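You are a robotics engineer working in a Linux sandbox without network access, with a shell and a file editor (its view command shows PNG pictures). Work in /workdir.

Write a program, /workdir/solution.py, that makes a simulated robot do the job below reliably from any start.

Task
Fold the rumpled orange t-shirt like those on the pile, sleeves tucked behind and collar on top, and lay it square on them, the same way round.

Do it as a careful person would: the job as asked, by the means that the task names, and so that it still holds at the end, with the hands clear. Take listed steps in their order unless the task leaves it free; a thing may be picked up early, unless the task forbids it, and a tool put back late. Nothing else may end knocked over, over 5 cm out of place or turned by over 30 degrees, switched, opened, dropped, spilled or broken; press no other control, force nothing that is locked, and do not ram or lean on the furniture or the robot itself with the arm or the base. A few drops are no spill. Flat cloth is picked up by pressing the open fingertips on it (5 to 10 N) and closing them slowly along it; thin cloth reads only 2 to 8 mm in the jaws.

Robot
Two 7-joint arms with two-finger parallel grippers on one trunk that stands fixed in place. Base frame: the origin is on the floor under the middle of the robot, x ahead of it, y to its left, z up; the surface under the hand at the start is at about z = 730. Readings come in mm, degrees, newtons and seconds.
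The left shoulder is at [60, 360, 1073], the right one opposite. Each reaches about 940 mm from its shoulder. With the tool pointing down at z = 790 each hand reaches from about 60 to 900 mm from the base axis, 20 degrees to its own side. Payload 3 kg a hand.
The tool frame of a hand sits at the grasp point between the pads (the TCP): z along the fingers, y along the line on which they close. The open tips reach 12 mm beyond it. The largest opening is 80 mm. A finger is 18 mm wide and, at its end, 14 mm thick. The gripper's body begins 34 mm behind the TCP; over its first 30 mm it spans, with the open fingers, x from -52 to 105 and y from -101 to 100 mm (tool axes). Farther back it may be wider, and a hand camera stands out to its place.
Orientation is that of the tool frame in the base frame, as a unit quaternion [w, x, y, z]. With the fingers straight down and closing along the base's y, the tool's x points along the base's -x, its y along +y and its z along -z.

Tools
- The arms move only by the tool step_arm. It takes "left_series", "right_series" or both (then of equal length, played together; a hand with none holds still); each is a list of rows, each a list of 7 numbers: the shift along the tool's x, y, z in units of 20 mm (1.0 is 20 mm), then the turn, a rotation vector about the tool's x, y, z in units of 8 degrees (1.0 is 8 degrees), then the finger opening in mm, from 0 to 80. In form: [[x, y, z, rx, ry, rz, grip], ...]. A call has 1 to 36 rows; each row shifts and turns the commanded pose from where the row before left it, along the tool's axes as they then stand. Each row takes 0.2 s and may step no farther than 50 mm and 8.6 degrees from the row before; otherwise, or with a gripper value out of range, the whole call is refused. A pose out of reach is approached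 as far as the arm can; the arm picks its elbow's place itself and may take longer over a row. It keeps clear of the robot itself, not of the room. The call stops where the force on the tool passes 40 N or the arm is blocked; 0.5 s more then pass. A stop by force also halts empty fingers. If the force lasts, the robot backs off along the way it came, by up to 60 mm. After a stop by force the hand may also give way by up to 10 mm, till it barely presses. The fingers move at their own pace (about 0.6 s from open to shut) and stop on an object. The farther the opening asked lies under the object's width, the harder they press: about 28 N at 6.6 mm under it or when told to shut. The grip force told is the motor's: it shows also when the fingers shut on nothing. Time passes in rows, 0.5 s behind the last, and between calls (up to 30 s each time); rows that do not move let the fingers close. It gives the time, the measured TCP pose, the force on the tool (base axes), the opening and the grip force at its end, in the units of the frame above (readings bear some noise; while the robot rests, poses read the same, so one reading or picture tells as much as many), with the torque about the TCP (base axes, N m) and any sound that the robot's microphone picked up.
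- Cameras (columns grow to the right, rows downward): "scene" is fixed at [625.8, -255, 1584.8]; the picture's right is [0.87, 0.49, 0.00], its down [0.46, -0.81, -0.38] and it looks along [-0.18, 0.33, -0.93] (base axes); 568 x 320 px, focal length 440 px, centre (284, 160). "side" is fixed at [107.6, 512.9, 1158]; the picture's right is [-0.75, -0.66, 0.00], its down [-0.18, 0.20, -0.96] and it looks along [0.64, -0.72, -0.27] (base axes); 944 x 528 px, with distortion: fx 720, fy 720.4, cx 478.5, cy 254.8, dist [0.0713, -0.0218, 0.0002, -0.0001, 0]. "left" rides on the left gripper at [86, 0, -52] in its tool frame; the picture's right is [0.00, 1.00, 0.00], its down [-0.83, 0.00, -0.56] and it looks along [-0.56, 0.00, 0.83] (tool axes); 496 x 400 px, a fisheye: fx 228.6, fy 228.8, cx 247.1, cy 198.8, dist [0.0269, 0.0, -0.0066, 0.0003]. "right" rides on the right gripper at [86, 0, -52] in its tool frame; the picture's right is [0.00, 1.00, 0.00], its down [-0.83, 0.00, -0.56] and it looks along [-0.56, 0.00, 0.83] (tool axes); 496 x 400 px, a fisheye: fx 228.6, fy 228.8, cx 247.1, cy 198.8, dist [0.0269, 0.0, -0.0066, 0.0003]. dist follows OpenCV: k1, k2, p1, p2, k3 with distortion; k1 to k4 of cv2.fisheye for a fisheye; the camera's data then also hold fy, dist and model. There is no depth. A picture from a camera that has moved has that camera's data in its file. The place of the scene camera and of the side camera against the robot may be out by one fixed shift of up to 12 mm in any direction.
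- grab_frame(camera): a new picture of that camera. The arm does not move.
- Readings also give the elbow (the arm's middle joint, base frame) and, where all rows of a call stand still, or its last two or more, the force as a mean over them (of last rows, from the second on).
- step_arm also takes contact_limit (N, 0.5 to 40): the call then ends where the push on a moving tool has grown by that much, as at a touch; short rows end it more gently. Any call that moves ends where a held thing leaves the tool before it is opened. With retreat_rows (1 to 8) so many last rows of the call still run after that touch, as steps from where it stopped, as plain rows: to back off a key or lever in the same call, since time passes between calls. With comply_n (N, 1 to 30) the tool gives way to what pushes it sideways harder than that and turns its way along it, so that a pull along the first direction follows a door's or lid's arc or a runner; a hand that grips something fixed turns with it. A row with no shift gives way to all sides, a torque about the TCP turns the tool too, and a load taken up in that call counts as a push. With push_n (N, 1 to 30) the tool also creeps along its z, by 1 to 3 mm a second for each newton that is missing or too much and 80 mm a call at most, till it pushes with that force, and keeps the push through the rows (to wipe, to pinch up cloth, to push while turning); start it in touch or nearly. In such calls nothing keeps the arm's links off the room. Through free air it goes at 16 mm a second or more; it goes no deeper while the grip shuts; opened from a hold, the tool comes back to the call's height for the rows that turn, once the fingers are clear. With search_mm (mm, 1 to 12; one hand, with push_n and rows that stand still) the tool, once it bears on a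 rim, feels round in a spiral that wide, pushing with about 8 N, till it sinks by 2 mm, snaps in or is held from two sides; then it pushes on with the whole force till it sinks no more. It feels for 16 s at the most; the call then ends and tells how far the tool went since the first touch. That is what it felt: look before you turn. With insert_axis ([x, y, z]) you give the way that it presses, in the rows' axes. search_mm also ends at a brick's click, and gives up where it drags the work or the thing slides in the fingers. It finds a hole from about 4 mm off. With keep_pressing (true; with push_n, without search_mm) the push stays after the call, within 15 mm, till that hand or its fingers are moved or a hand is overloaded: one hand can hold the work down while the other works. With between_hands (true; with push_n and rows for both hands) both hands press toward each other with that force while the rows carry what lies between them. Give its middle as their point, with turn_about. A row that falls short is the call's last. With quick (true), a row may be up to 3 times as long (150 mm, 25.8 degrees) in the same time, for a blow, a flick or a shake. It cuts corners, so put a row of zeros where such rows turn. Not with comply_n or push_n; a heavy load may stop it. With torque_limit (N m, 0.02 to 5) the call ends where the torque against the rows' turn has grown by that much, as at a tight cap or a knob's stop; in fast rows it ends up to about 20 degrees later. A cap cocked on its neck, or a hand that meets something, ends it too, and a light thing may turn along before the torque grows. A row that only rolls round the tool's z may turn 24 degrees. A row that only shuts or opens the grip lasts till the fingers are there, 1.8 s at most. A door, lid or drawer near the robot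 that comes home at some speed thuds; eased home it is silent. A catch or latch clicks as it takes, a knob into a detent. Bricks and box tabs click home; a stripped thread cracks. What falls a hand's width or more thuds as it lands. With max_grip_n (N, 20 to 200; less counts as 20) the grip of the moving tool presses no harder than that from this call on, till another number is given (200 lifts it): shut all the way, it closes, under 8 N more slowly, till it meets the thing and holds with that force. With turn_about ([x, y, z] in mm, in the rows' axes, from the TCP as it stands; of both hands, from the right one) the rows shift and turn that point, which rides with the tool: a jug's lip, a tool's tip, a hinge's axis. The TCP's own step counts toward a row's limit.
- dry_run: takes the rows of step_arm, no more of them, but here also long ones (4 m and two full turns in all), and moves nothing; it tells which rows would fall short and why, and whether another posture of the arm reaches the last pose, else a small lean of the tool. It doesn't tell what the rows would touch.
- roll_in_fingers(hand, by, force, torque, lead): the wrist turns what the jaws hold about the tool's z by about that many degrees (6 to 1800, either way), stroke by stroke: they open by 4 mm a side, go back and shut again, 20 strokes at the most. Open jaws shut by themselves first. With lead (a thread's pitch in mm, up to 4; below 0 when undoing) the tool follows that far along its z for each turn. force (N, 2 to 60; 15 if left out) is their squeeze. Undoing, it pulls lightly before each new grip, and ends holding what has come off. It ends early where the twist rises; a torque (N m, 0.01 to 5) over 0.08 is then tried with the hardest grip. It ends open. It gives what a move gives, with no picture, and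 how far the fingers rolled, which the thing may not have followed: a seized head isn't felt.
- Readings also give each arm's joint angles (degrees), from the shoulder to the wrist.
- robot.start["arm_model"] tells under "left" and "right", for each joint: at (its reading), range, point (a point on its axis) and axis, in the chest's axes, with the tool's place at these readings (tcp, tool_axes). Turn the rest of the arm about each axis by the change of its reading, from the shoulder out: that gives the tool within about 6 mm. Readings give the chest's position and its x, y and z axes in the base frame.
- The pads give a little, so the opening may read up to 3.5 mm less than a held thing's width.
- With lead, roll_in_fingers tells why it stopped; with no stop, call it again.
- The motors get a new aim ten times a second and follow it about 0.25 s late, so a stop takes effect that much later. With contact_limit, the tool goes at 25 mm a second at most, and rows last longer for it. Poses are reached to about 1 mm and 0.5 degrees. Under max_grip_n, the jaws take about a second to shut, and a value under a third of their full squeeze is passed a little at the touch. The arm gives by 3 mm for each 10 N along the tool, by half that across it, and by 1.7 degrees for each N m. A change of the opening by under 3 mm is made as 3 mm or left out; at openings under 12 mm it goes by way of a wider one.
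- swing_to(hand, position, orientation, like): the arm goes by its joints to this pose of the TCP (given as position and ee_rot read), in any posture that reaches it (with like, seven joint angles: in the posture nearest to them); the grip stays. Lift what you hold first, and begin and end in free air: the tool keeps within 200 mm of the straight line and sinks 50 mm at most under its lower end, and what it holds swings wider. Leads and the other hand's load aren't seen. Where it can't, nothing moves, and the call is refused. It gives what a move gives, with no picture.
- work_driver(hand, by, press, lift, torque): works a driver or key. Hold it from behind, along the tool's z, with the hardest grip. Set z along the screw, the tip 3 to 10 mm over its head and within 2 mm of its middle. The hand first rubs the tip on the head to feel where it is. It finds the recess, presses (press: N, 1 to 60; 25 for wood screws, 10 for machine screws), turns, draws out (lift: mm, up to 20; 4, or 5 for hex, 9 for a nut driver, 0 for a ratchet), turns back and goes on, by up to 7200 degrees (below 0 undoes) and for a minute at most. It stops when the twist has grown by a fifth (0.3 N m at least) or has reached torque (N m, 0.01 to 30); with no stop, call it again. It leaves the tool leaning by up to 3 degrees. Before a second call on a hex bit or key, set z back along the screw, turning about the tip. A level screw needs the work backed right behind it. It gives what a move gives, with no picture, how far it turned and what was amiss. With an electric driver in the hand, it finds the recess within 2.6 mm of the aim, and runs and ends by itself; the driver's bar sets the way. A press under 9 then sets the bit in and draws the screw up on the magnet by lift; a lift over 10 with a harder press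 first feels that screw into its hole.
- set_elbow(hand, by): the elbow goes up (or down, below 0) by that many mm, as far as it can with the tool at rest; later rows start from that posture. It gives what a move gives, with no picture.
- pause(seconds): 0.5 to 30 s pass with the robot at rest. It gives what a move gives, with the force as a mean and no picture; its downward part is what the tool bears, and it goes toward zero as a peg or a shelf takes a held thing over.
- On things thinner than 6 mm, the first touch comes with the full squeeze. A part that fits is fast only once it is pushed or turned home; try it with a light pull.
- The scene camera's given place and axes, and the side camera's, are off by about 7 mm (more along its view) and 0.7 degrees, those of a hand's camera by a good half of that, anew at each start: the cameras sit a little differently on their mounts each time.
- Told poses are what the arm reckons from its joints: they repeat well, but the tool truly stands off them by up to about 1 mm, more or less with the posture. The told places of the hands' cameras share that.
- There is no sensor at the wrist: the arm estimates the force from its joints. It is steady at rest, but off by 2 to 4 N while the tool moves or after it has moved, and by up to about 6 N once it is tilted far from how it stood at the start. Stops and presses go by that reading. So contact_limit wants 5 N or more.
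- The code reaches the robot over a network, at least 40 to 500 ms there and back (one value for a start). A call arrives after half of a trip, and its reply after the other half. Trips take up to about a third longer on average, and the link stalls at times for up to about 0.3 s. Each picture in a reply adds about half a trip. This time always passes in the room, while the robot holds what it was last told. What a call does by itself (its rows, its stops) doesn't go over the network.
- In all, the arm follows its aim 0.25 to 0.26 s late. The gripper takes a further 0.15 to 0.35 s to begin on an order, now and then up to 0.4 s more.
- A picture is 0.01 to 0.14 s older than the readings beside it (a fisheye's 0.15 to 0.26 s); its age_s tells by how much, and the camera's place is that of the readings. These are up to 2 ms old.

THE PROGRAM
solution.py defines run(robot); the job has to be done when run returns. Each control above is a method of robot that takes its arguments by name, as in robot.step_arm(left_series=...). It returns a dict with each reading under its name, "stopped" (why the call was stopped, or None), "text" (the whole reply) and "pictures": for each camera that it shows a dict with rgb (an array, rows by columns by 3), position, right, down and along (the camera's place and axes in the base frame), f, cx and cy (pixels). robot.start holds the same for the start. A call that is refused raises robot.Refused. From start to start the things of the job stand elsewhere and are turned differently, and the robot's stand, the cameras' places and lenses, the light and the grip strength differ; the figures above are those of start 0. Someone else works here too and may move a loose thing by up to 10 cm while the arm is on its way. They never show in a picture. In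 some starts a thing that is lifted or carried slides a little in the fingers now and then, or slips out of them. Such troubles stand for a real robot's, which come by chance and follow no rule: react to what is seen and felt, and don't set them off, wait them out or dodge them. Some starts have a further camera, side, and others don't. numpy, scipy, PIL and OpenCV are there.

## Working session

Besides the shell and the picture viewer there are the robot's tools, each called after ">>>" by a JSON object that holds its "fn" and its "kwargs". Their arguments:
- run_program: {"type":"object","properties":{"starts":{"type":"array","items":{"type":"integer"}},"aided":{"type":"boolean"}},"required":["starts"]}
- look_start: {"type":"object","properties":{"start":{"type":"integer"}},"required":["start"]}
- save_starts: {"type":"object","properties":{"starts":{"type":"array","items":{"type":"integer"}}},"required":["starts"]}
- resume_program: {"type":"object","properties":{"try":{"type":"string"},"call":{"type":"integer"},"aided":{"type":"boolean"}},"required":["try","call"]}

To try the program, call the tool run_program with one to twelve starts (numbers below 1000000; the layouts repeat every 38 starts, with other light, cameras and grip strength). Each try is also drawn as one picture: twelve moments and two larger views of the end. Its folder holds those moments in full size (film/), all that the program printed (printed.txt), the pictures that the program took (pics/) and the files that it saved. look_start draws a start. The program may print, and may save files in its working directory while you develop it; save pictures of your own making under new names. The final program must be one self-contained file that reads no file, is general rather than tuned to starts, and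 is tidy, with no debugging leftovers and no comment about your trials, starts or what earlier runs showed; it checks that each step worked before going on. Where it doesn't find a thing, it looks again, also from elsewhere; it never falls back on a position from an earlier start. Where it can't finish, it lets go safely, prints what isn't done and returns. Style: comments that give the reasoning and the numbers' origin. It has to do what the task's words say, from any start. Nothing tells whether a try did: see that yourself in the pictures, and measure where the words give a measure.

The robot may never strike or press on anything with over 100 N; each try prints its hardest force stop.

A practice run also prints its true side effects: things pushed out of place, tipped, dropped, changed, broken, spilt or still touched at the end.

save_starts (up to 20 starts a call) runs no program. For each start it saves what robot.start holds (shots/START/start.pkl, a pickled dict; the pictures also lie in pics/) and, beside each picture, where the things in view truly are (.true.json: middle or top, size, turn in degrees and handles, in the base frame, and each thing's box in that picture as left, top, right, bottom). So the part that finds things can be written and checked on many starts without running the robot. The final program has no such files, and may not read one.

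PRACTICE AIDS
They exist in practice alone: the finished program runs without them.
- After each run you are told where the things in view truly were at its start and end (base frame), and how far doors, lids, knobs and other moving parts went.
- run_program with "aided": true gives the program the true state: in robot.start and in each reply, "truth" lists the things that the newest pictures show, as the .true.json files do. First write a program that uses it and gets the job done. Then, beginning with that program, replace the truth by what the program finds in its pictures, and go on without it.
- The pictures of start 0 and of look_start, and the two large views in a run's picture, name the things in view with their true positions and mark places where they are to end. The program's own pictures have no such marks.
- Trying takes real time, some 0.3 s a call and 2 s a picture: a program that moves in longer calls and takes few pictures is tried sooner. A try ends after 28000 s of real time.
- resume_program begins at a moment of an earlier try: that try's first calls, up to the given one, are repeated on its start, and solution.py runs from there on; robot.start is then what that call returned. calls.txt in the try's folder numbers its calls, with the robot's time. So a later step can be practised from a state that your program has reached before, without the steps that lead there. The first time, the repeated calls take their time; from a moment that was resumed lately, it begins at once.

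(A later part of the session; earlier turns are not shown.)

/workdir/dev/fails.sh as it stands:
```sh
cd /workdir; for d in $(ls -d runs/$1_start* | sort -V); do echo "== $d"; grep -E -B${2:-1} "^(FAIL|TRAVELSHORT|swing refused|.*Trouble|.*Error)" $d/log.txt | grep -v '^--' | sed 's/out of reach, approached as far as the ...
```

```bash
cd /workdir && sh dev/fails.sh 014
```

```text
== runs/014_start0
near 337.0 pile [ 684. -353.] 1.1 left -243 basket 292.0 yc 33 xn 367.0;shove -41 140 right 0 [ 803. -456.  747.];return 108 -94 0.5;shove 180 108 right 0 [ 413. -269.  747.];return 0 -103 5.1;shove 90 103 right 0 [ 657. -109.  747.];return 2 -11 0.9;
== runs/014_start1
near 441.0 pile [ 704. -382.] 30.3 left -227 basket 342.0 yc 124 xn 471.0;shove -90 100 right 0 [ 785. -495.  747.];return -2 -101 4.3;shove 90 101 right 0 [ 572. -172.  747.];return -1 -7 3.5;
== runs/014_start2
#26 [234s t=78.7] step 15  | l [836,500,1127] q[-163,-67,93,42,75,96,-117] | r [821,7,1117] q[-144,-51,157,44,20,64,20]  left hand  row 2 (row 2: joint 1 at its end ; short by 17.0 mm and 5.0 degrees)
FAIL ['open_up', 'run', '<module>'] a move fell short: out of reach
#27 [235s t=81.2] step 9  | l [837,488,866] q[-150,-83,102,68,84,73,-126] | r [820,8,872] q[-131,-68,140,60,50,43,6] stopped in row 8 (left hand): the force on the tool passed its limit at 40 N 
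FAIL ['open_up', 'run', '<module>'] a move fell short: stopped in row 8 (left hand): the force on the tool passed its limit at 40 N 
near 431.0 pile [ 676. -195.] -29.1 left -42 basket 600.0 yc 234 xn 461.0;shove 0 110 right 0 [ 804. -282.  747.];return 116 0 -0.4;shove 180 116 right 0 [421. -81. 747.];return 12 -9 1.4;
== runs/014_start3
near 285.0 pile [ 584. -419.] 19.0 left -277 basket 172.0 yc -1 xn 315.0;shove -90 70 right 0 [ 629. -553.  747.];return 0 -76 4.5;shove 90 76 right 0 [ 499. -216.  747.];return 1 -10 3.3;
== runs/014_start6
#56 [334s t=197.7] step 16  | l [591,197,782] q[-12,34,23,126,-82,15,84] | r [512,-135,768] q[-38,54,59,128,-73,46,-18] stopped in row 16 (left hand): the force on the tool passed its limit at 44 N 
FAIL ['pinch', 'far_flap', 'run'] a move fell short: stopped in row 16 (left hand): the force on the tool passed its limit at 44 N 
#91 [397s t=300.8] step 5  | l [264,-402,802] q[62,61,22,71,-49,44,26] | r [286,-566,810] q[-160,77,73,162,-84,60,-103]  left hand  row 1 (row 1: the arm would meet the other arm; short by 18.0 mm and 0.0 degrees) right hand out of reach, approached as far as the arm can: row 1 (row 1: the
FAIL ['follow', 'carry', 'run'] a move fell short: out of reach
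#97 [407s t=318.6] step 9  | r [355,-327,931] q[-151,29,164,169,-37,49,119]  right hand  row 1 (row 1: joint 3, 7 at its end ; short by 8.0 mm and 2.0 degrees)
FAIL ['shove', 'return_pile', 'run'] a move fell short: out of reach
#99 [410s t=323.5] step 8  | r [373,-423,835] q[-162,4,150,166,-57,24,119]  right hand  row 3 (row 3: joint 1, 7 at its end ; short by 34.0 mm and 2.0 degrees)
FAIL ['shove', 'return_pile', 'run'] a move fell short: out of reach
#103 [419s t=336.9] step 9  | r [357,-330,931] q[-152,29,164,169,-37,49,119]  right hand  row 1 (row 1: joint 3, 7 at its end ; short by 9.0 mm and 2.0 degrees)
FAIL ['shove', 'return_pile', 'run'] a move fell short: out of reach
#105 [421s t=341.6] step 8  | r [373,-423,836] q[-163,4,151,166,-57,24,119]  right hand  row 3 (row 3: joint 1, 7 at its end ; short by 35.0 mm and 3.0 degrees)
FAIL ['shove', 'return_pile', 'run'] a move fell short: out of reach
#109 [429s t=354.9] step 9  | r [359,-330,931] q[-152,29,163,169,-36,49,118]  right hand  row 1 (row 1: joint 3, 7 at its end ; short by 8.0 mm and 2.0 degrees)
FAIL ['shove', 'return_pile', 'run'] a move fell short: out of reach
#111 [432s t=359.5] step 8  | r [373,-424,839] q[-163,5,151,166,-57,25,119]  right hand  row 3 (row 3: joint 1, 7 at its end ; short by 39.0 mm and 2.0 degrees)
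FAIL ['shove', 'return_pile', 'run'] a move fell short: out of reach
#115 [440s t=372.8] step 9  | r [360,-330,931] q[-152,29,164,169,-37,49,119]  right hand  row 1 (row 1: joint 3, 7 at its end ; short by 9.0 mm and 2.0 degrees)
FAIL ['shove', 'return_pile', 'run'] a move fell short: out of reach
#117 [443s t=377.4] step 8  | r [373,-423,840] q[-163,5,151,167,-57,25,120]  right hand  row 3 (row 3: joint 1, 7 at its end ; short by 39.0 mm and 2.0 degrees)
FAIL ['shove', 'return_pile', 'run'] a move fell short: out of reach
#121 [452s t=390.7] step 9  | r [361,-332,932] q[-153,29,163,169,-37,48,119]  right hand  row 1 (row 1: joint 3, 7 at its end ; short by 10.0 mm and 3.0 degrees)
FAIL ['shove', 'return_pile', 'run'] a move fell short: out of reach
#123 [455s t=395.3] step 8  | r [374,-422,842] q[-163,6,152,167,-55,26,118]  right hand  row 3 (row 3: joint 1, 7 at its end ; short by 41.0 mm and 2.0 degrees)
FAIL ['shove', 'return_pile', 'run'] a move fell short: out of reach
near 189.0 pile [ 483. -542.] 10.0 left -415 basket 64.0 yc 91 xn 237.0;shove -41 130 right 0 [ 620. -622.  747.];return 95 -90 0.7;shove 90 90 right 0 [ 355. -324.  747.];return 96 -86 0.2;shove 90 86 right 0 [ 357. -326.  747.];return 96 -86 0.2;shove 90 86 right 0 [ 357. -326.  747.];return 96 -86 0.2;shove 90 86 right 0 [ 357. -327.  747.];return 97 -84 -0.7;shove 90 84 right 0 [ 359. -326.  747.];
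== runs/014_start7
#92 [356s t=243.8] step 9  | r [758,-92,931] q[48,91,-107,41,87,109,119]  right hand  row 1 (row 1: joint 7 at its end ; short by 8.0 mm and 4.0 degrees)
FAIL ['shove', 'return_pile', 'run'] a move fell short: out of reach
#94 [359s t=248.8] step 8  | r [696,-207,784] q[68,86,-75,86,65,78,102] stopped in row 5 (right hand): the force on the tool passed its limit at 40 N 
FAIL ['shove', 'return_pile', 'run'] a move fell short: stopped in row 5 (right hand): the force on the tool passed its limit at 40 N 
near 391.0 pile [ 613. -328.] -31.6 left -173 basket 286.0 yc 103 xn 421.0;shove -41 180 right 0 [ 672. -474.  747.];return 132 -119 -1.9;shove 180 132 right 0 [439. -69. 747.];return -10 -128 2.3;shove 90 128 right 17 [759. -89. 747.];return -2 -123 -2.7;shove 90 123 right 25 [ 770. -103.  747.];return 8 -10 -5.8;
== runs/014_start10
#76 [317s t=238.9] step 9  | l [229,-306,815] q[-86,-46,158,93,22,45,60]  left hand  row 6 (row 6: the arm would meet the robot's body; short by 16.0 mm and 0.0 degrees)
FAIL ['shove', 'bring_pile', 'carry'] a move fell short: out of reach
#84 [331s t=261.8] step 9  | l [227,-307,819] q[-88,-45,162,94,18,44,63]  left hand  row 6 (row 6: the arm would meet the robot's body; short by 20.0 mm and 0.0 degrees)
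FAIL ['shove', 'bring_pile', 'carry'] a move fell short: out of reach
#86 [334s t=266.2] step 6  | l [337,-310,783] q[-85,-62,143,78,41,54,45] stopped in row 3 (left hand): the force on the tool passed its limit at 40 N 
FAIL ['shove', 'bring_pile', 'carry'] a move fell short: stopped in row 3 (left hand): the force on the tool passed its limit at 40 N 
#93 [345s t=284.4] step 9  | l [226,-306,819] q[-88,-45,161,94,19,44,62]  left hand  row 6 (row 6: the arm would meet the robot's body; short by 18.0 mm and 0.0 degrees)
FAIL ['shove', 'bring_pile', 'carry'] a move fell short: out of reach
#95 [348s t=288.8] step 6  | l [337,-310,783] q[-85,-61,143,78,41,54,45] stopped in row 3 (left hand): the force on the tool passed its limit at 40 N 
FAIL ['shove', 'bring_pile', 'carry'] a move fell short: stopped in row 3 (left hand): the force on the tool passed its limit at 40 N 
#102 [360s t=307.4] step 9  | l [227,-306,817] q[-85,-46,158,93,22,46,61]  left hand  row 6 (row 6: the arm would meet the robot's body; short by 17.0 mm and 0.0 degrees)
FAIL ['shove', 'bring_pile', 'carry'] a move fell short: out of reach
near 193.0 pile [ 371. -313.] -3.1 left -199 basket 384.0 yc 77 xn 280;shove 180 100 left 0 [ 229. -306.  747.];shove 180 100 left 0 [ 227. -306.  747.];shove 180 100 left 0 [ 226. -305.  747.];shove 180 100 left 0 [ 227. -305.  747.];return 3 -1 0.1;
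== runs/014_start11
#96 [361s t=251.7] step 9  | r [888,-96,931] q[45,94,-100,41,89,68,119]  right hand  row 1 (row 1: joint 7 at its end ; short by 9.0 mm and 5.0 degrees)
FAIL ['shove', 'return_pile', 'run'] a move fell short: out of reach
#98 [363s t=255.9] step 8  | r [857,-176,806] q[54,88,-69,66,74,44,104] stopped in row 5 (right hand): the force on the tool passed its limit at 40 N 
FAIL ['shove', 'return_pile', 'run'] a move fell short: stopped in row 5 (right hand): the force on the tool passed its limit at 40 N 
#102 [373s t=271.4] step 30  | r [901,-107,936] q[44,94,-99,41,89,64,119]  right hand  row 29 (row 29: joint 7 at its end ; short by 4.0 mm and 2.0 degrees)
TRAVELSHORT ['travel', 'shove', 'return_pile']
#104 [380s t=283.6] step 10  | r [905,-96,776] q[18,83,-4,40,-47,16,-176] stopped in row 9 (right hand): the force on the tool passed its limit at 40 N 
FAIL ['shove', 'return_pile', 'run'] a move fell short: stopped in row 9 (right hand): the force on the tool passed its limit at 40 N 
#107 [384s t=289.4] step 7  | r [867,-175,812] q[20,64,-18,72,-60,-2,-156] stopped in row 4 (right hand): the force on the tool passed its limit at 40 N 
FAIL ['shove', 'return_pile', 'run'] a move fell short: stopped in row 4 (right hand): the force on the tool passed its limit at 40 N 
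#109 [387s t=292.8] step 32  | r [858,-192,946] q[-38,75,70,82,-90,32,-209]  right hand  row 5 (row 5: joint 7 at its end ; short by 6.0 mm and 6.0 degrees)
TRAVELSHORT ['travel', 'over_pile', 'return_pile']
#112 [394s t=303.7] step 30  | r [905,-103,936] q[43,86,-78,39,67,56,119]  right hand  row 29 (row 29: joint 7 at its end ; short by 6.0 mm and 5.0 degrees)
TRAVELSHORT ['travel', 'shove', 'return_pile']
#114 [400s t=314.1] step 9  | r [912,-90,777] q[12,95,18,22,-73,19,-171]  right hand  row 8 (row 8: the arm is stretched; short by 17.0 mm and 1.0 degrees)
FAIL ['shove', 'return_pile', 'run'] a move fell short: out of reach
#115 [402s t=315.2] step 26  | r [912,-90,779] q[12,94,14,24,-74,17,-167] stopped in row 1 (right hand): the force on the tool passed its limit at 40 N 
FAIL ['shove', 'return_pile', 'run'] a move fell short: stopped in row 1 (right hand): the force on the tool passed its limit at 40 N 
#117 [406s t=319.2] step 8  | r [882,-152,794] q[12,71,-3,56,-102,6,-123] stopped in row 5 (right hand): the force on the tool passed its limit at 40 N 
FAIL ['shove', 'return_pile', 'run'] a move fell short: stopped in row 5 (right hand): the force on the tool passed its limit at 40 N 
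#119 [409s t=322.6] step 32  | r [872,-172,947] q[-34,76,67,78,-89,22,-209]  right hand  row 5 (row 5: joint 7 at its end ; short by 4.0 mm and 4.0 degrees)
TRAVELSHORT ['travel', 'over_pile', 'return_pile']
#123 [417s t=335.8] step 10  | r [901,-103,928] q[44,95,-100,40,89,63,119]  right hand  row 1 (row 1: joint 7 at its end ; short by 7.0 mm and 2.0 degrees)
FAIL ['shove', 'return_pile', 'run'] a move fell short: out of reach
#125 [420s t=339.9] step 8  | r [876,-182,809] q[51,89,-68,62,73,40,106] stopped in row 5 (right hand): the force on the tool passed its limit at 40 N 
FAIL ['shove', 'return_pile', 'run'] a move fell short: stopped in row 5 (right hand): the force on the tool passed its limit at 40 N 
near 487.0 pile [ 800. -304.] -28.4 left -151 basket 600.0 yc 192 xn 517.0;shove -41 100 right 17 [ 861. -449.  747.];shove 0 190 right 66 [ 912. -277.  747.];return 255 -76 2.3;shove 180 255 right 0 [463. -55. 747.];return -2 -84 6.5;shove 90 84 right 130 [890. -91. 747.];return 1 -85 1.8;shove 90 85 right 147 [905. -96. 747.];return -1 -92 1.8;shove 90 92 right 153 [910. -91. 747.];return -30 -77 9.9;shove 90 77 right 135 [ 902. -101.  747.];
== runs/014_start13
#92 [345s t=257.4] step 5  | l [368,-356,819] q[57,59,22,71,-63,56,41] | r [418,-514,834] q[-76,8,47,155,70,27,-202]  left hand  row 2 (row 2: the arm would meet the other arm; short by 19.0 mm and 1.0 degrees)
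FAIL ['follow', 'carry', 'run'] a move fell short: out of reach
#93 [346s t=259.3] step 5  | l [369,-355,820] q[57,59,22,71,-63,56,41] | r [418,-538,866] q[-50,1,19,154,54,33,-187]  left hand  row 1 (row 1: the arm would meet the other arm; short by 40.0 mm and 6.0 degrees)
FAIL ['carry', 'run', '<module>'] a move fell short: out of reach
#94 [347s t=260.5] step 24  | l [369,-354,886] q[54,53,27,73,-63,61,38]  left hand  row 2 (row 2: the arm would meet the other arm; short by 22.0 mm and 0.0 degrees)
TRAVELSHORT ['travel', 'park', 'carry']
near 335.0 pile [ 654. -590.] 15.8 left -453 basket 120.0 yc 10 xn 365.0;shove -41 110 right 1 [ 793. -653.  747.];shove -90 140 right 0 [ 596. -666.  747.];return 69 -233 5.6;shove 90 233 right 0 [ 454. -256.  747.];return 75 -10 1.9;shove 180 75 right 0 [ 426. -645.  747.];return 1 -19 6.9;
== runs/014_start16
#57 [311s t=174.3] step 3  | l [611,-176,778] q[47,67,-7,55,16,62,-144] | r [441,-177,806] q[163,-32,-126,154,59,-33,-34]  right hand  row 2 (row 2: joint 1, 6 at its end ; short by 27.0 mm and 5.0 degrees)
FAIL ['pinch', 'pinch_end', 'half_fold'] a move fell short: out of reach
#58 [312s t=175.5] step 9  | l [612,-177,771] q[47,68,-7,54,16,62,-144] | r [441,-178,800] q[163,-33,-127,153,58,-34,-34]  right hand  row 2 (row 2: joint 1, 6 at its end ; short by 7.0 mm and 0.0 degrees)
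FAIL ['pinch', 'pinch_end', 'half_fold'] a move fell short: out of reach
#59 [313s t=176.6] step 3  | l [612,-177,768] q[46,69,-7,54,16,62,-144] | r [442,-179,795] q[164,-34,-128,153,57,-33,-35]  right hand  row 1 (row 1: joint 1, 6 at its end ; short by 9.0 mm and 1.0 degrees)
FAIL ['half_fold', 'run', '<module>'] a move fell short: out of reach
#60 [315s t=180.4] step 21  | l [611,-51,922] q[-12,52,59,93,-35,58,-126] | r [440,-66,914] q[164,-28,-110,132,109,-33,-75]  right hand  row 8 (row 8: joint 1, 6 at its end ; short by 18.0 mm and 0.0 degrees)
FAIL ['half_fold', 'run', '<module>'] a move fell short: out of reach
#62 [317s t=182.9] step 2  | l [610,-40,926] q[-14,51,60,95,-34,58,-127] | r [440,-64,915] q[164,-28,-109,132,109,-33,-75]  right hand  row 1 (row 1: joint 1, 6 at its end ; short by 10.0 mm and 0.0 degrees)
FAIL ['half_fold', 'run', '<module>'] a move fell short: out of reach
#63 [319s t=184.1] step 7  | l [611,-28,886] q[-14,53,57,97,-36,54,-127] | r [440,-64,903] q[164,-29,-110,134,104,-33,-71]  right hand  row 1 (row 1: joint 1, 6 at its end ; short by 25.0 mm and 0.0 degrees)
FAIL ['half_fold', 'run', '<module>'] a move fell short: out of reach
#64 [321s t=186.3] step 13  | l [591,60,932] q[-30,36,62,115,-32,46,-111] | r [452,-65,931] q[163,-28,-115,121,136,-33,-120]  right hand  row 3 (row 3: joint 1, 6 at its end ; short by 16.0 mm and 7.0 degrees)
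TRAVELSHORT ['travel', 'overview', 'carry']
near 385.0 pile [ 568. -427.] 1.0 left -317 basket 176.0 yc 58 xn 415.0;shove -90 160 right 0 [ 574. -568.  747.];return -7 -162 4.3;shove 90 162 right 0 [ 550. -121.  747.];return -3 -9 2.9;
== runs/014_start26
#80 [332s t=232.8] step 6  | l [340,-186,879] q[26,28,36,121,-49,26,21] | r [368,-349,871] q[-36,14,25,140,-163,-33,57]  right hand  row 5 (row 5: joint 5, 6 at its end ; short by 7.0 mm and 1.0 degrees)
FAIL ['follow', 'carry', 'run'] a move fell short: out of reach
#81 [333s t=233.8] step 4  | l [339,-157,907] q[18,22,42,128,-40,25,12] | r [367,-351,874] q[-36,14,24,140,-163,-33,56]  right hand  row 1 (row 1: joint 5, 6 at its end ; short by 39.0 mm and 0.0 degrees)
FAIL ['carry', 'run', '<module>'] a move fell short: out of reach
#83 [336s t=239.0] step 7  | r [367,-352,876] q[-37,13,25,141,-162,-33,56]  right hand  row 1 (row 1: joint 5, 6 at its end ; short by 35.0 mm and 0.0 degrees)
TRAVELSHORT ['travel', 'over_pile', 'carry']
near 237.0 pile [ 473. -245.] 8.9 left -120 basket 344.0 yc 156 xn 280;
== runs/014_start28
#60 [297s t=161.6] step 21  | l [440,287,898] q[35,-3,-29,150,17,47,-186] | r [266,286,897] q[-69,-37,141,109,22,28,60] stopped in row 17 (left hand): the arm was blocked (arm near the other arm); the commanded pose is now the measured one
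FAIL ['half_fold', 'run', '<module>'] a move fell short: stopped in row 17 (left hand): the arm was blocked (arm near the other arm); the commanded pose is now the measured one
near 193.0 pile [ 395. -212.] -12.6 left -80 basket 390.0 yc 196 xn 241.0;shove 180 90 left 0 [ 244. -179.  747.];return -96 -6 4.4;shove 0 96 right 0 [ 651. -245.  747.];return -11 -5 4.9;
```

```bash
cd /workdir && cat dev/layouts.py | head -30; grep -h dry runs/009_start*/log.txt | cut -c1-330 | sort | uniq | head -8; ls runs/009_start*/ | head -20; python3 - <<'E'
import pickle,json,glob,numpy as np
s=pickle.load(open('shots/0/start.pkl','rb'))
print(json.dumps(s['arm_model']['left'],default=lambda a:np.array(a).tolist())[:1500])
rows=[]
for n in range(38):
    seen={}
    for f in glob.glob(f'shots/{n}/**/*.true.json',recursive=True):
        j=json.load(open(f)); j=j if isinstance(j,list) else j.get('things',j)
        for t in j: seen[t['name']+(str(round(t['centre'][2])) if 'fold' in t['name'] else '')]=t
    p=seen.get('folded orange t-shirt761'); b=seen.get('wash basket'); h=seen.get('orange t-shirt')
    print(n,'pile',p and (p['centre'][:2],p['yaw']+90),'heap',h and h['centre'][:2],'basket',b and (b['centre'][:2],b['size']), [k for k in seen if 'shirt' not in k and 'basket' not in k])
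E
```

```text
import json,glob,numpy as np,pickle
def layout(n):
    seen={}
    for f in sorted(glob.glob(f'/workdir/shots/{n}/pics/*.true.json')):
        d=json.load(open(f)); d=d if isinstance(d,list) else d.get('things',d)
        for t in d:
            k=t['name']+(str(round(t['centre'][2])) if 'folded' in t['name'] else '')
            seen.setdefault(k,t)
    return seen
if __name__=='__main__':
    s=layout(0)
    for k,t in s.items(): print(k,{a:b for a,b in t.items() if a!='box'})
    import sys
    exec(open('/workdir/src/a_motion.py').read()+open('/workdir/src/b_vision.py').read())
    for n in range(38):
        s=layout(n); p=[t for k,t in s.items() if 'folded' in k]; p.sort(key=lambda t:-t['centre'][2])
        st=pickle.load(open(f'/workdir/shots/{n}/start.pkl','rb'))
        plan=Plan([st['pictures'][h] for h in HANDS],730.)
        blue=(plan.yellow<-0.25)[:,(PLAN_Y>-500)&(PLAN_Y<300)].mean(1)>0.3
        far=PLAN_X[np.argmax(blue&(PLAN_X>700))]
        t=p[0] if p else None
        if t:
            c=np.array(t['centre'][:2]); a=way(t['yaw']+90); b=way(t['yaw']+180)
            cs=np.array([c+i*122*a+j*107*b for i in(-1,1) for j in(-1,1)])
            print(n,'near',int(far-700),'pile',c.astype(int),'dir',int(t['yaw']+90),'ymax',int(cs[:,1].max()),'xmin',int(cs[:,0].min()),'xmax',int(cs[:,0].max()),'Rfar',int(np.linalg.norm(c+122*a-[60,-360])),'Rnear',int(np.linalg.norm(c-122*a-[60,-360])),'Lnearleft',int(np.linalg.norm(c-122*a+85*b-[60,360])),'heap',np.array(s['orange t-shirt']['centre'][:2]).astype(int))
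calls.txt
film
film.png
log.txt
pics
printed.txt
solution.py
{"at": [11.86, 2.26, 5.05, 117.65, -0.23, 60.11, 17.09], "range": [[-164.0, 164.0], [-99.0, 99.0], [-164.0, 164.0], [6.0, 174.0], [-164.0, 164.0], [-33.0, 179.0], [-209.0, 119.0]], "point": [[60.0, 360.0, 0.0], [60.0, 360.0, 0.0], [72.2, 357.4, 315.8], [151.1, 333.4, 312.5], [508.8, 224.3, 192.6], [508.8, 224.3, 192.6], [592.9, 198.5, 85.6]], "axis": [[0.0, 0.0, -1.0], [0.2056, 0.9786, 0.0], [-0.0387, 0.0081, -0.9992], [0.2908, 0.9568, -0.0035], [-0.8289, 0.2538, 0.4985], [0.2928, 0.9562, 0.0], [0.0002, -0.0001, 1.0]], "slides": [false, false, false, false, false, false, false], "tcp": [592.9, 198.5, -14.4], "tool_axes": [[-1.0, -0.0011, 0.0002], [-0.0011, 1.0, 0.0001], [-0.0002, 0.0001, -1.0]]}
0 pile ([686.0, -355.0], 1.0) heap [641.0, -54.0] basket None []
1 pile ([703.0, -377.0], 31.0) heap [646.0, -4.0] basket None []
2 pile ([668.0, -204.0], -28.0) heap [684.0, 121.0] basket None []
3 pile ([583.0, -421.0], 18.0) heap [551.0, -83.0] basket ([845.0, 360.0], [360.0, 250.0, 130.0]) []
4 pile ([672.0, -410.0], -18.0) heap [594.0, -147.0] basket None []
5 pile ([625.0, -501.0], 5.0) heap [621.0, -206.0] basket None []
6 pile ([484.0, -540.0], 10.0) heap [441.0, -205.0] basket None []
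7 pile ([614.0, -321.0], -31.0) heap [606.0, -45.0] basket None []
8 pile ([668.0, -239.0], -2.0) heap [582.0, 54.0] basket ([845.0, 510.0], [360.0, 250.0, 130.0]) []
9 pile ([682.0, -355.0], -5.0) heap [545.0, 66.0] basket None []
10 pile ([381.0, -311.0], -3.0) heap [430.0, 43.0] basket ([745.0, 560.0], [360.0, 250.0, 130.0]) []
11 pile ([801.0, -301.0], -28.0) heap [741.0, 81.0] basket None []
12 pile None heap [574.0, -166.0] basket None []
13 pile ([650.0, -586.0], 16.0) heap [615.0, -205.0] basket None []
14 pile ([490.0, -420.0], -8.0) heap [551.0, -117.0] basket ([795.0, 410.0], [360.0, 250.0, 130.0]) []
15 pile ([576.0, -468.0], 14.0) heap [598.0, -35.0] basket None []
16 pile ([568.0, -424.0], 1.0) heap [721.0, -154.0] basket None []
17 pile ([405.0, -424.0], 21.0) heap [437.0, -80.0] basket ([745.0, 460.0], [360.0, 250.0, 130.0]) []
18 pile ([482.0, -465.0], -22.0) heap [537.0, -193.0] basket None []
19 pile ([733.0, -364.0], 12.0) heap [670.0, -47.0] basket None []
20 pile ([638.0, -348.0], -3.0) heap [610.0, 20.0] basket None []
21 pile ([760.0, -403.0], 16.0) heap [683.0, 47.0] basket None []
22 pile ([746.0, -331.0], -27.0) heap [662.0, 72.0] basket None []
23 pile ([588.0, -497.0], -19.0) heap [496.0, -123.0] basket None []
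24 pile ([668.0, -465.0], -16.0) heap [583.0, -81.0] basket None []
25 pile ([459.0, -276.0], -28.0) heap [467.0, -2.0] basket None []
26 pile ([479.0, -245.0], 10.0) heap [557.0, 51.0] basket None []
27 pile ([626.0, -390.0], -18.0) heap [557.0, 17.0] basket ([845.0, 460.0], [360.0, 250.0, 130.0]) []
28 pile ([391.0, -209.0], -12.0) heap [441.0, 58.0] basket None []
29 pile ([580.0, -500.0], -11.0) heap [447.0, -43.0] basket ([795.0, 410.0], [360.0, 250.0, 130.0]) []
30 pile ([763.0, -345.0], -2.0) heap [625.0, 17.0] basket None []
31 pile ([631.0, -445.0], -7.0) heap [586.0, 31.0] basket None []
32 pile ([718.0, -432.0], -27.0) heap [623.0, -114.0] basket None []
33 pile ([749.0, -349.0], -29.0) heap [648.0, -56.0] basket None []
34 pile ([592.0, -444.0], 19.0) heap [625.0, -2.0] basket None []
35 pile ([680.0, -269.0], -20.0) heap [571.0, 76.0] basket None []
36 pile ([692.0, -453.0], 24.0) heap [653.0, 13.0] basket None []
37 pile ([647.0, -403.0], 8.0) heap [596.0, -75.0] basket None []
```

```bash
cd /workdir && python3 dev/layouts.py | tail -n +4 | cut -c1-60 | awk '{printf "%s:%s ",$1,$3}'; echo; head -c 1500 runs/009_start*/log.txt; head -c 800 runs/009_start*/printed.txt; echo; grep -E "^#(1[4-9]|2[0-6]) " runs/014_start2/log.txt | sed 's/F\[[^]]*\] w[0-9.]* //g' | cut -c1-200; grep -E "^#(5[4-7]) " runs/014_start16/log.txt | sed 's/F\[[^]]*\] w[0-9.]* //g' | cut -c1-200
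```

```text
0:340 1:432 2:456 3:280 4:324 5:380 6:186 7:386 8:296 9:342 10:190 11:488 13:360 14:240 15:336 16:384 17:190 18:240 19:404 20:386 21:450 22:390 23:284 24:290 25:246 26:240 27:294 28:190 29:238 30:388 31:342 32:390 33:406 34:400 35:336 36:382 37:346 
['stopped', 'text', 'left hand would fall short', 'right hand would fall short', 'pictures'] {'stopped': None, 'text': 'left hand would fall short: row 3 (row 3: the arm would meet the other arm; short by 22.0 mm and 0.0 degrees; another posture of the arm reaches the last pose)\nright hand would fall short: row 3 (row 3: the arm would meet the other arm; short by 22.0 mm and 0.0 degrees; another posture of the arm reaches the last pose)', 'left hand would fall short': 'row 3 (row 3: the arm would meet the other arm; short by 22.0 mm and 0.0 degrees; another posture of the arm reaches the last pose)', 'right hand would fall short': 'row 3 (row 3: the arm would meet the other arm; short by 22.0 mm and 0.0 degrees; another posture of the arm reaches the last pose)', 'pictures': {}}
330 -40 far left 0 0 0 :: left hand would fall short: row 3 (row 3: the arm would meet the other arm; short by 22.0 mm and 0.0 degrees; another posture of the arm reaches the last pose) right hand would fall short: row 3 (row 3: the arm would meet the other arm; short by 22.0 mm and 0.0 degrees; another posture of the arm reaches the last pose)
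330 -40 far left 0 0 15 :: left hand would fall short: row 3 (row 3: the arm would meet the other arm; short by 22.0 mm and 0.0 degrees; another posture of the arm reaches the last pose) right hand would fall short: row 3 (row 3: the arm would meet the other arm; short by 22.0 mm and 0.0 degrees; another posture of the arm reaches the last pose)
330 -40 far le
#14 [203s t=39.6] step 32  | l [306,848,1248] q[-127,65,120,90,-62,117,-113] 
#15 [211s t=44.4] step 16  | l [502,202,1202] q[-96,27,130,115,-25,87,-50] | r [499,-199,1200] q[-109,22,139,116,-18,84,-55] 
#16 pic left corners=[[384,808,1],[189,1109,3],[-17,821,4],[370,730,10]] top_z=56 own_corners=[[31,873,2],[96,843,2],[370,742,1],[201,1108,1]] lies_open=0.47 neck=[304,931,11] 
#18 [215s t=48.2] step 9  | r [430,-561,1131] q[-134,54,124,132,-42,87,-83] 
#19 [217s t=52.3] step 12  | l [616,230,759] q[-126,-46,141,117,50,36,-93] 
#20 [218s t=53.8] step 3  | l [617,230,745] q[-127,-48,142,116,52,35,-94] 
#21 [222s t=58.6] step 20  | l [608,28,1330] q[-115,-36,110,46,39,111,17] 
#22 [226s t=64.3] step 23  | l [611,508,1020] q[-127,-20,108,117,23,59,-31] | r [613,87,1060] q[-114,-47,136,59,18,91,-59] 
#23 [228s t=68.4] step 16  | r [610,131,760] q[-110,-68,138,72,48,57,21] 
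#24 [229s t=69.8] step 3  | r [610,130,746] q[-110,-70,139,72,48,56,20] 
#25 [232s t=75.9] step 21  | l [840,500,1130] q[-164,-67,93,41,76,95,-116] | r [841,6,1129] q[-134,-58,128,44,49,62,12] 
#26 [234s t=78.7] step 15  | l [836,500,1127] q[-163,-67,93,42,75,96,-117] | r [821,7,1117] q[-144,-51,157,44,20,64,20]  left hand out of reach, approached as far as the arm can: row 2 (row 2: joint 1
#54 [305s t=163.2] step 3  | l [483,167,762] q[36,26,-10,146,0,0,28] | r [569,-171,766] q[39,34,-17,136,-6,-7,-58] 
#55 [307s t=167.1] step 15  | l [525,258,1130] q[43,-16,-26,125,-12,71,-69] | r [526,-142,1130] q[47,-7,-19,117,-7,72,-60] 
#56 [310s t=172.3] step 17  | l [612,-176,830] q[47,57,-9,67,25,56,-150] | r [440,-176,830] q[163,-20,-131,161,36,-23,-12] 
#57 [311s t=174.3] step 3  | l [611,-176,778] q[47,67,-7,55,16,62,-144] | r [441,-177,806] q[163,-32,-126,154,59,-33,-34]  right hand out of reach, approached as far as the arm can: row 2 (row 2: join
```

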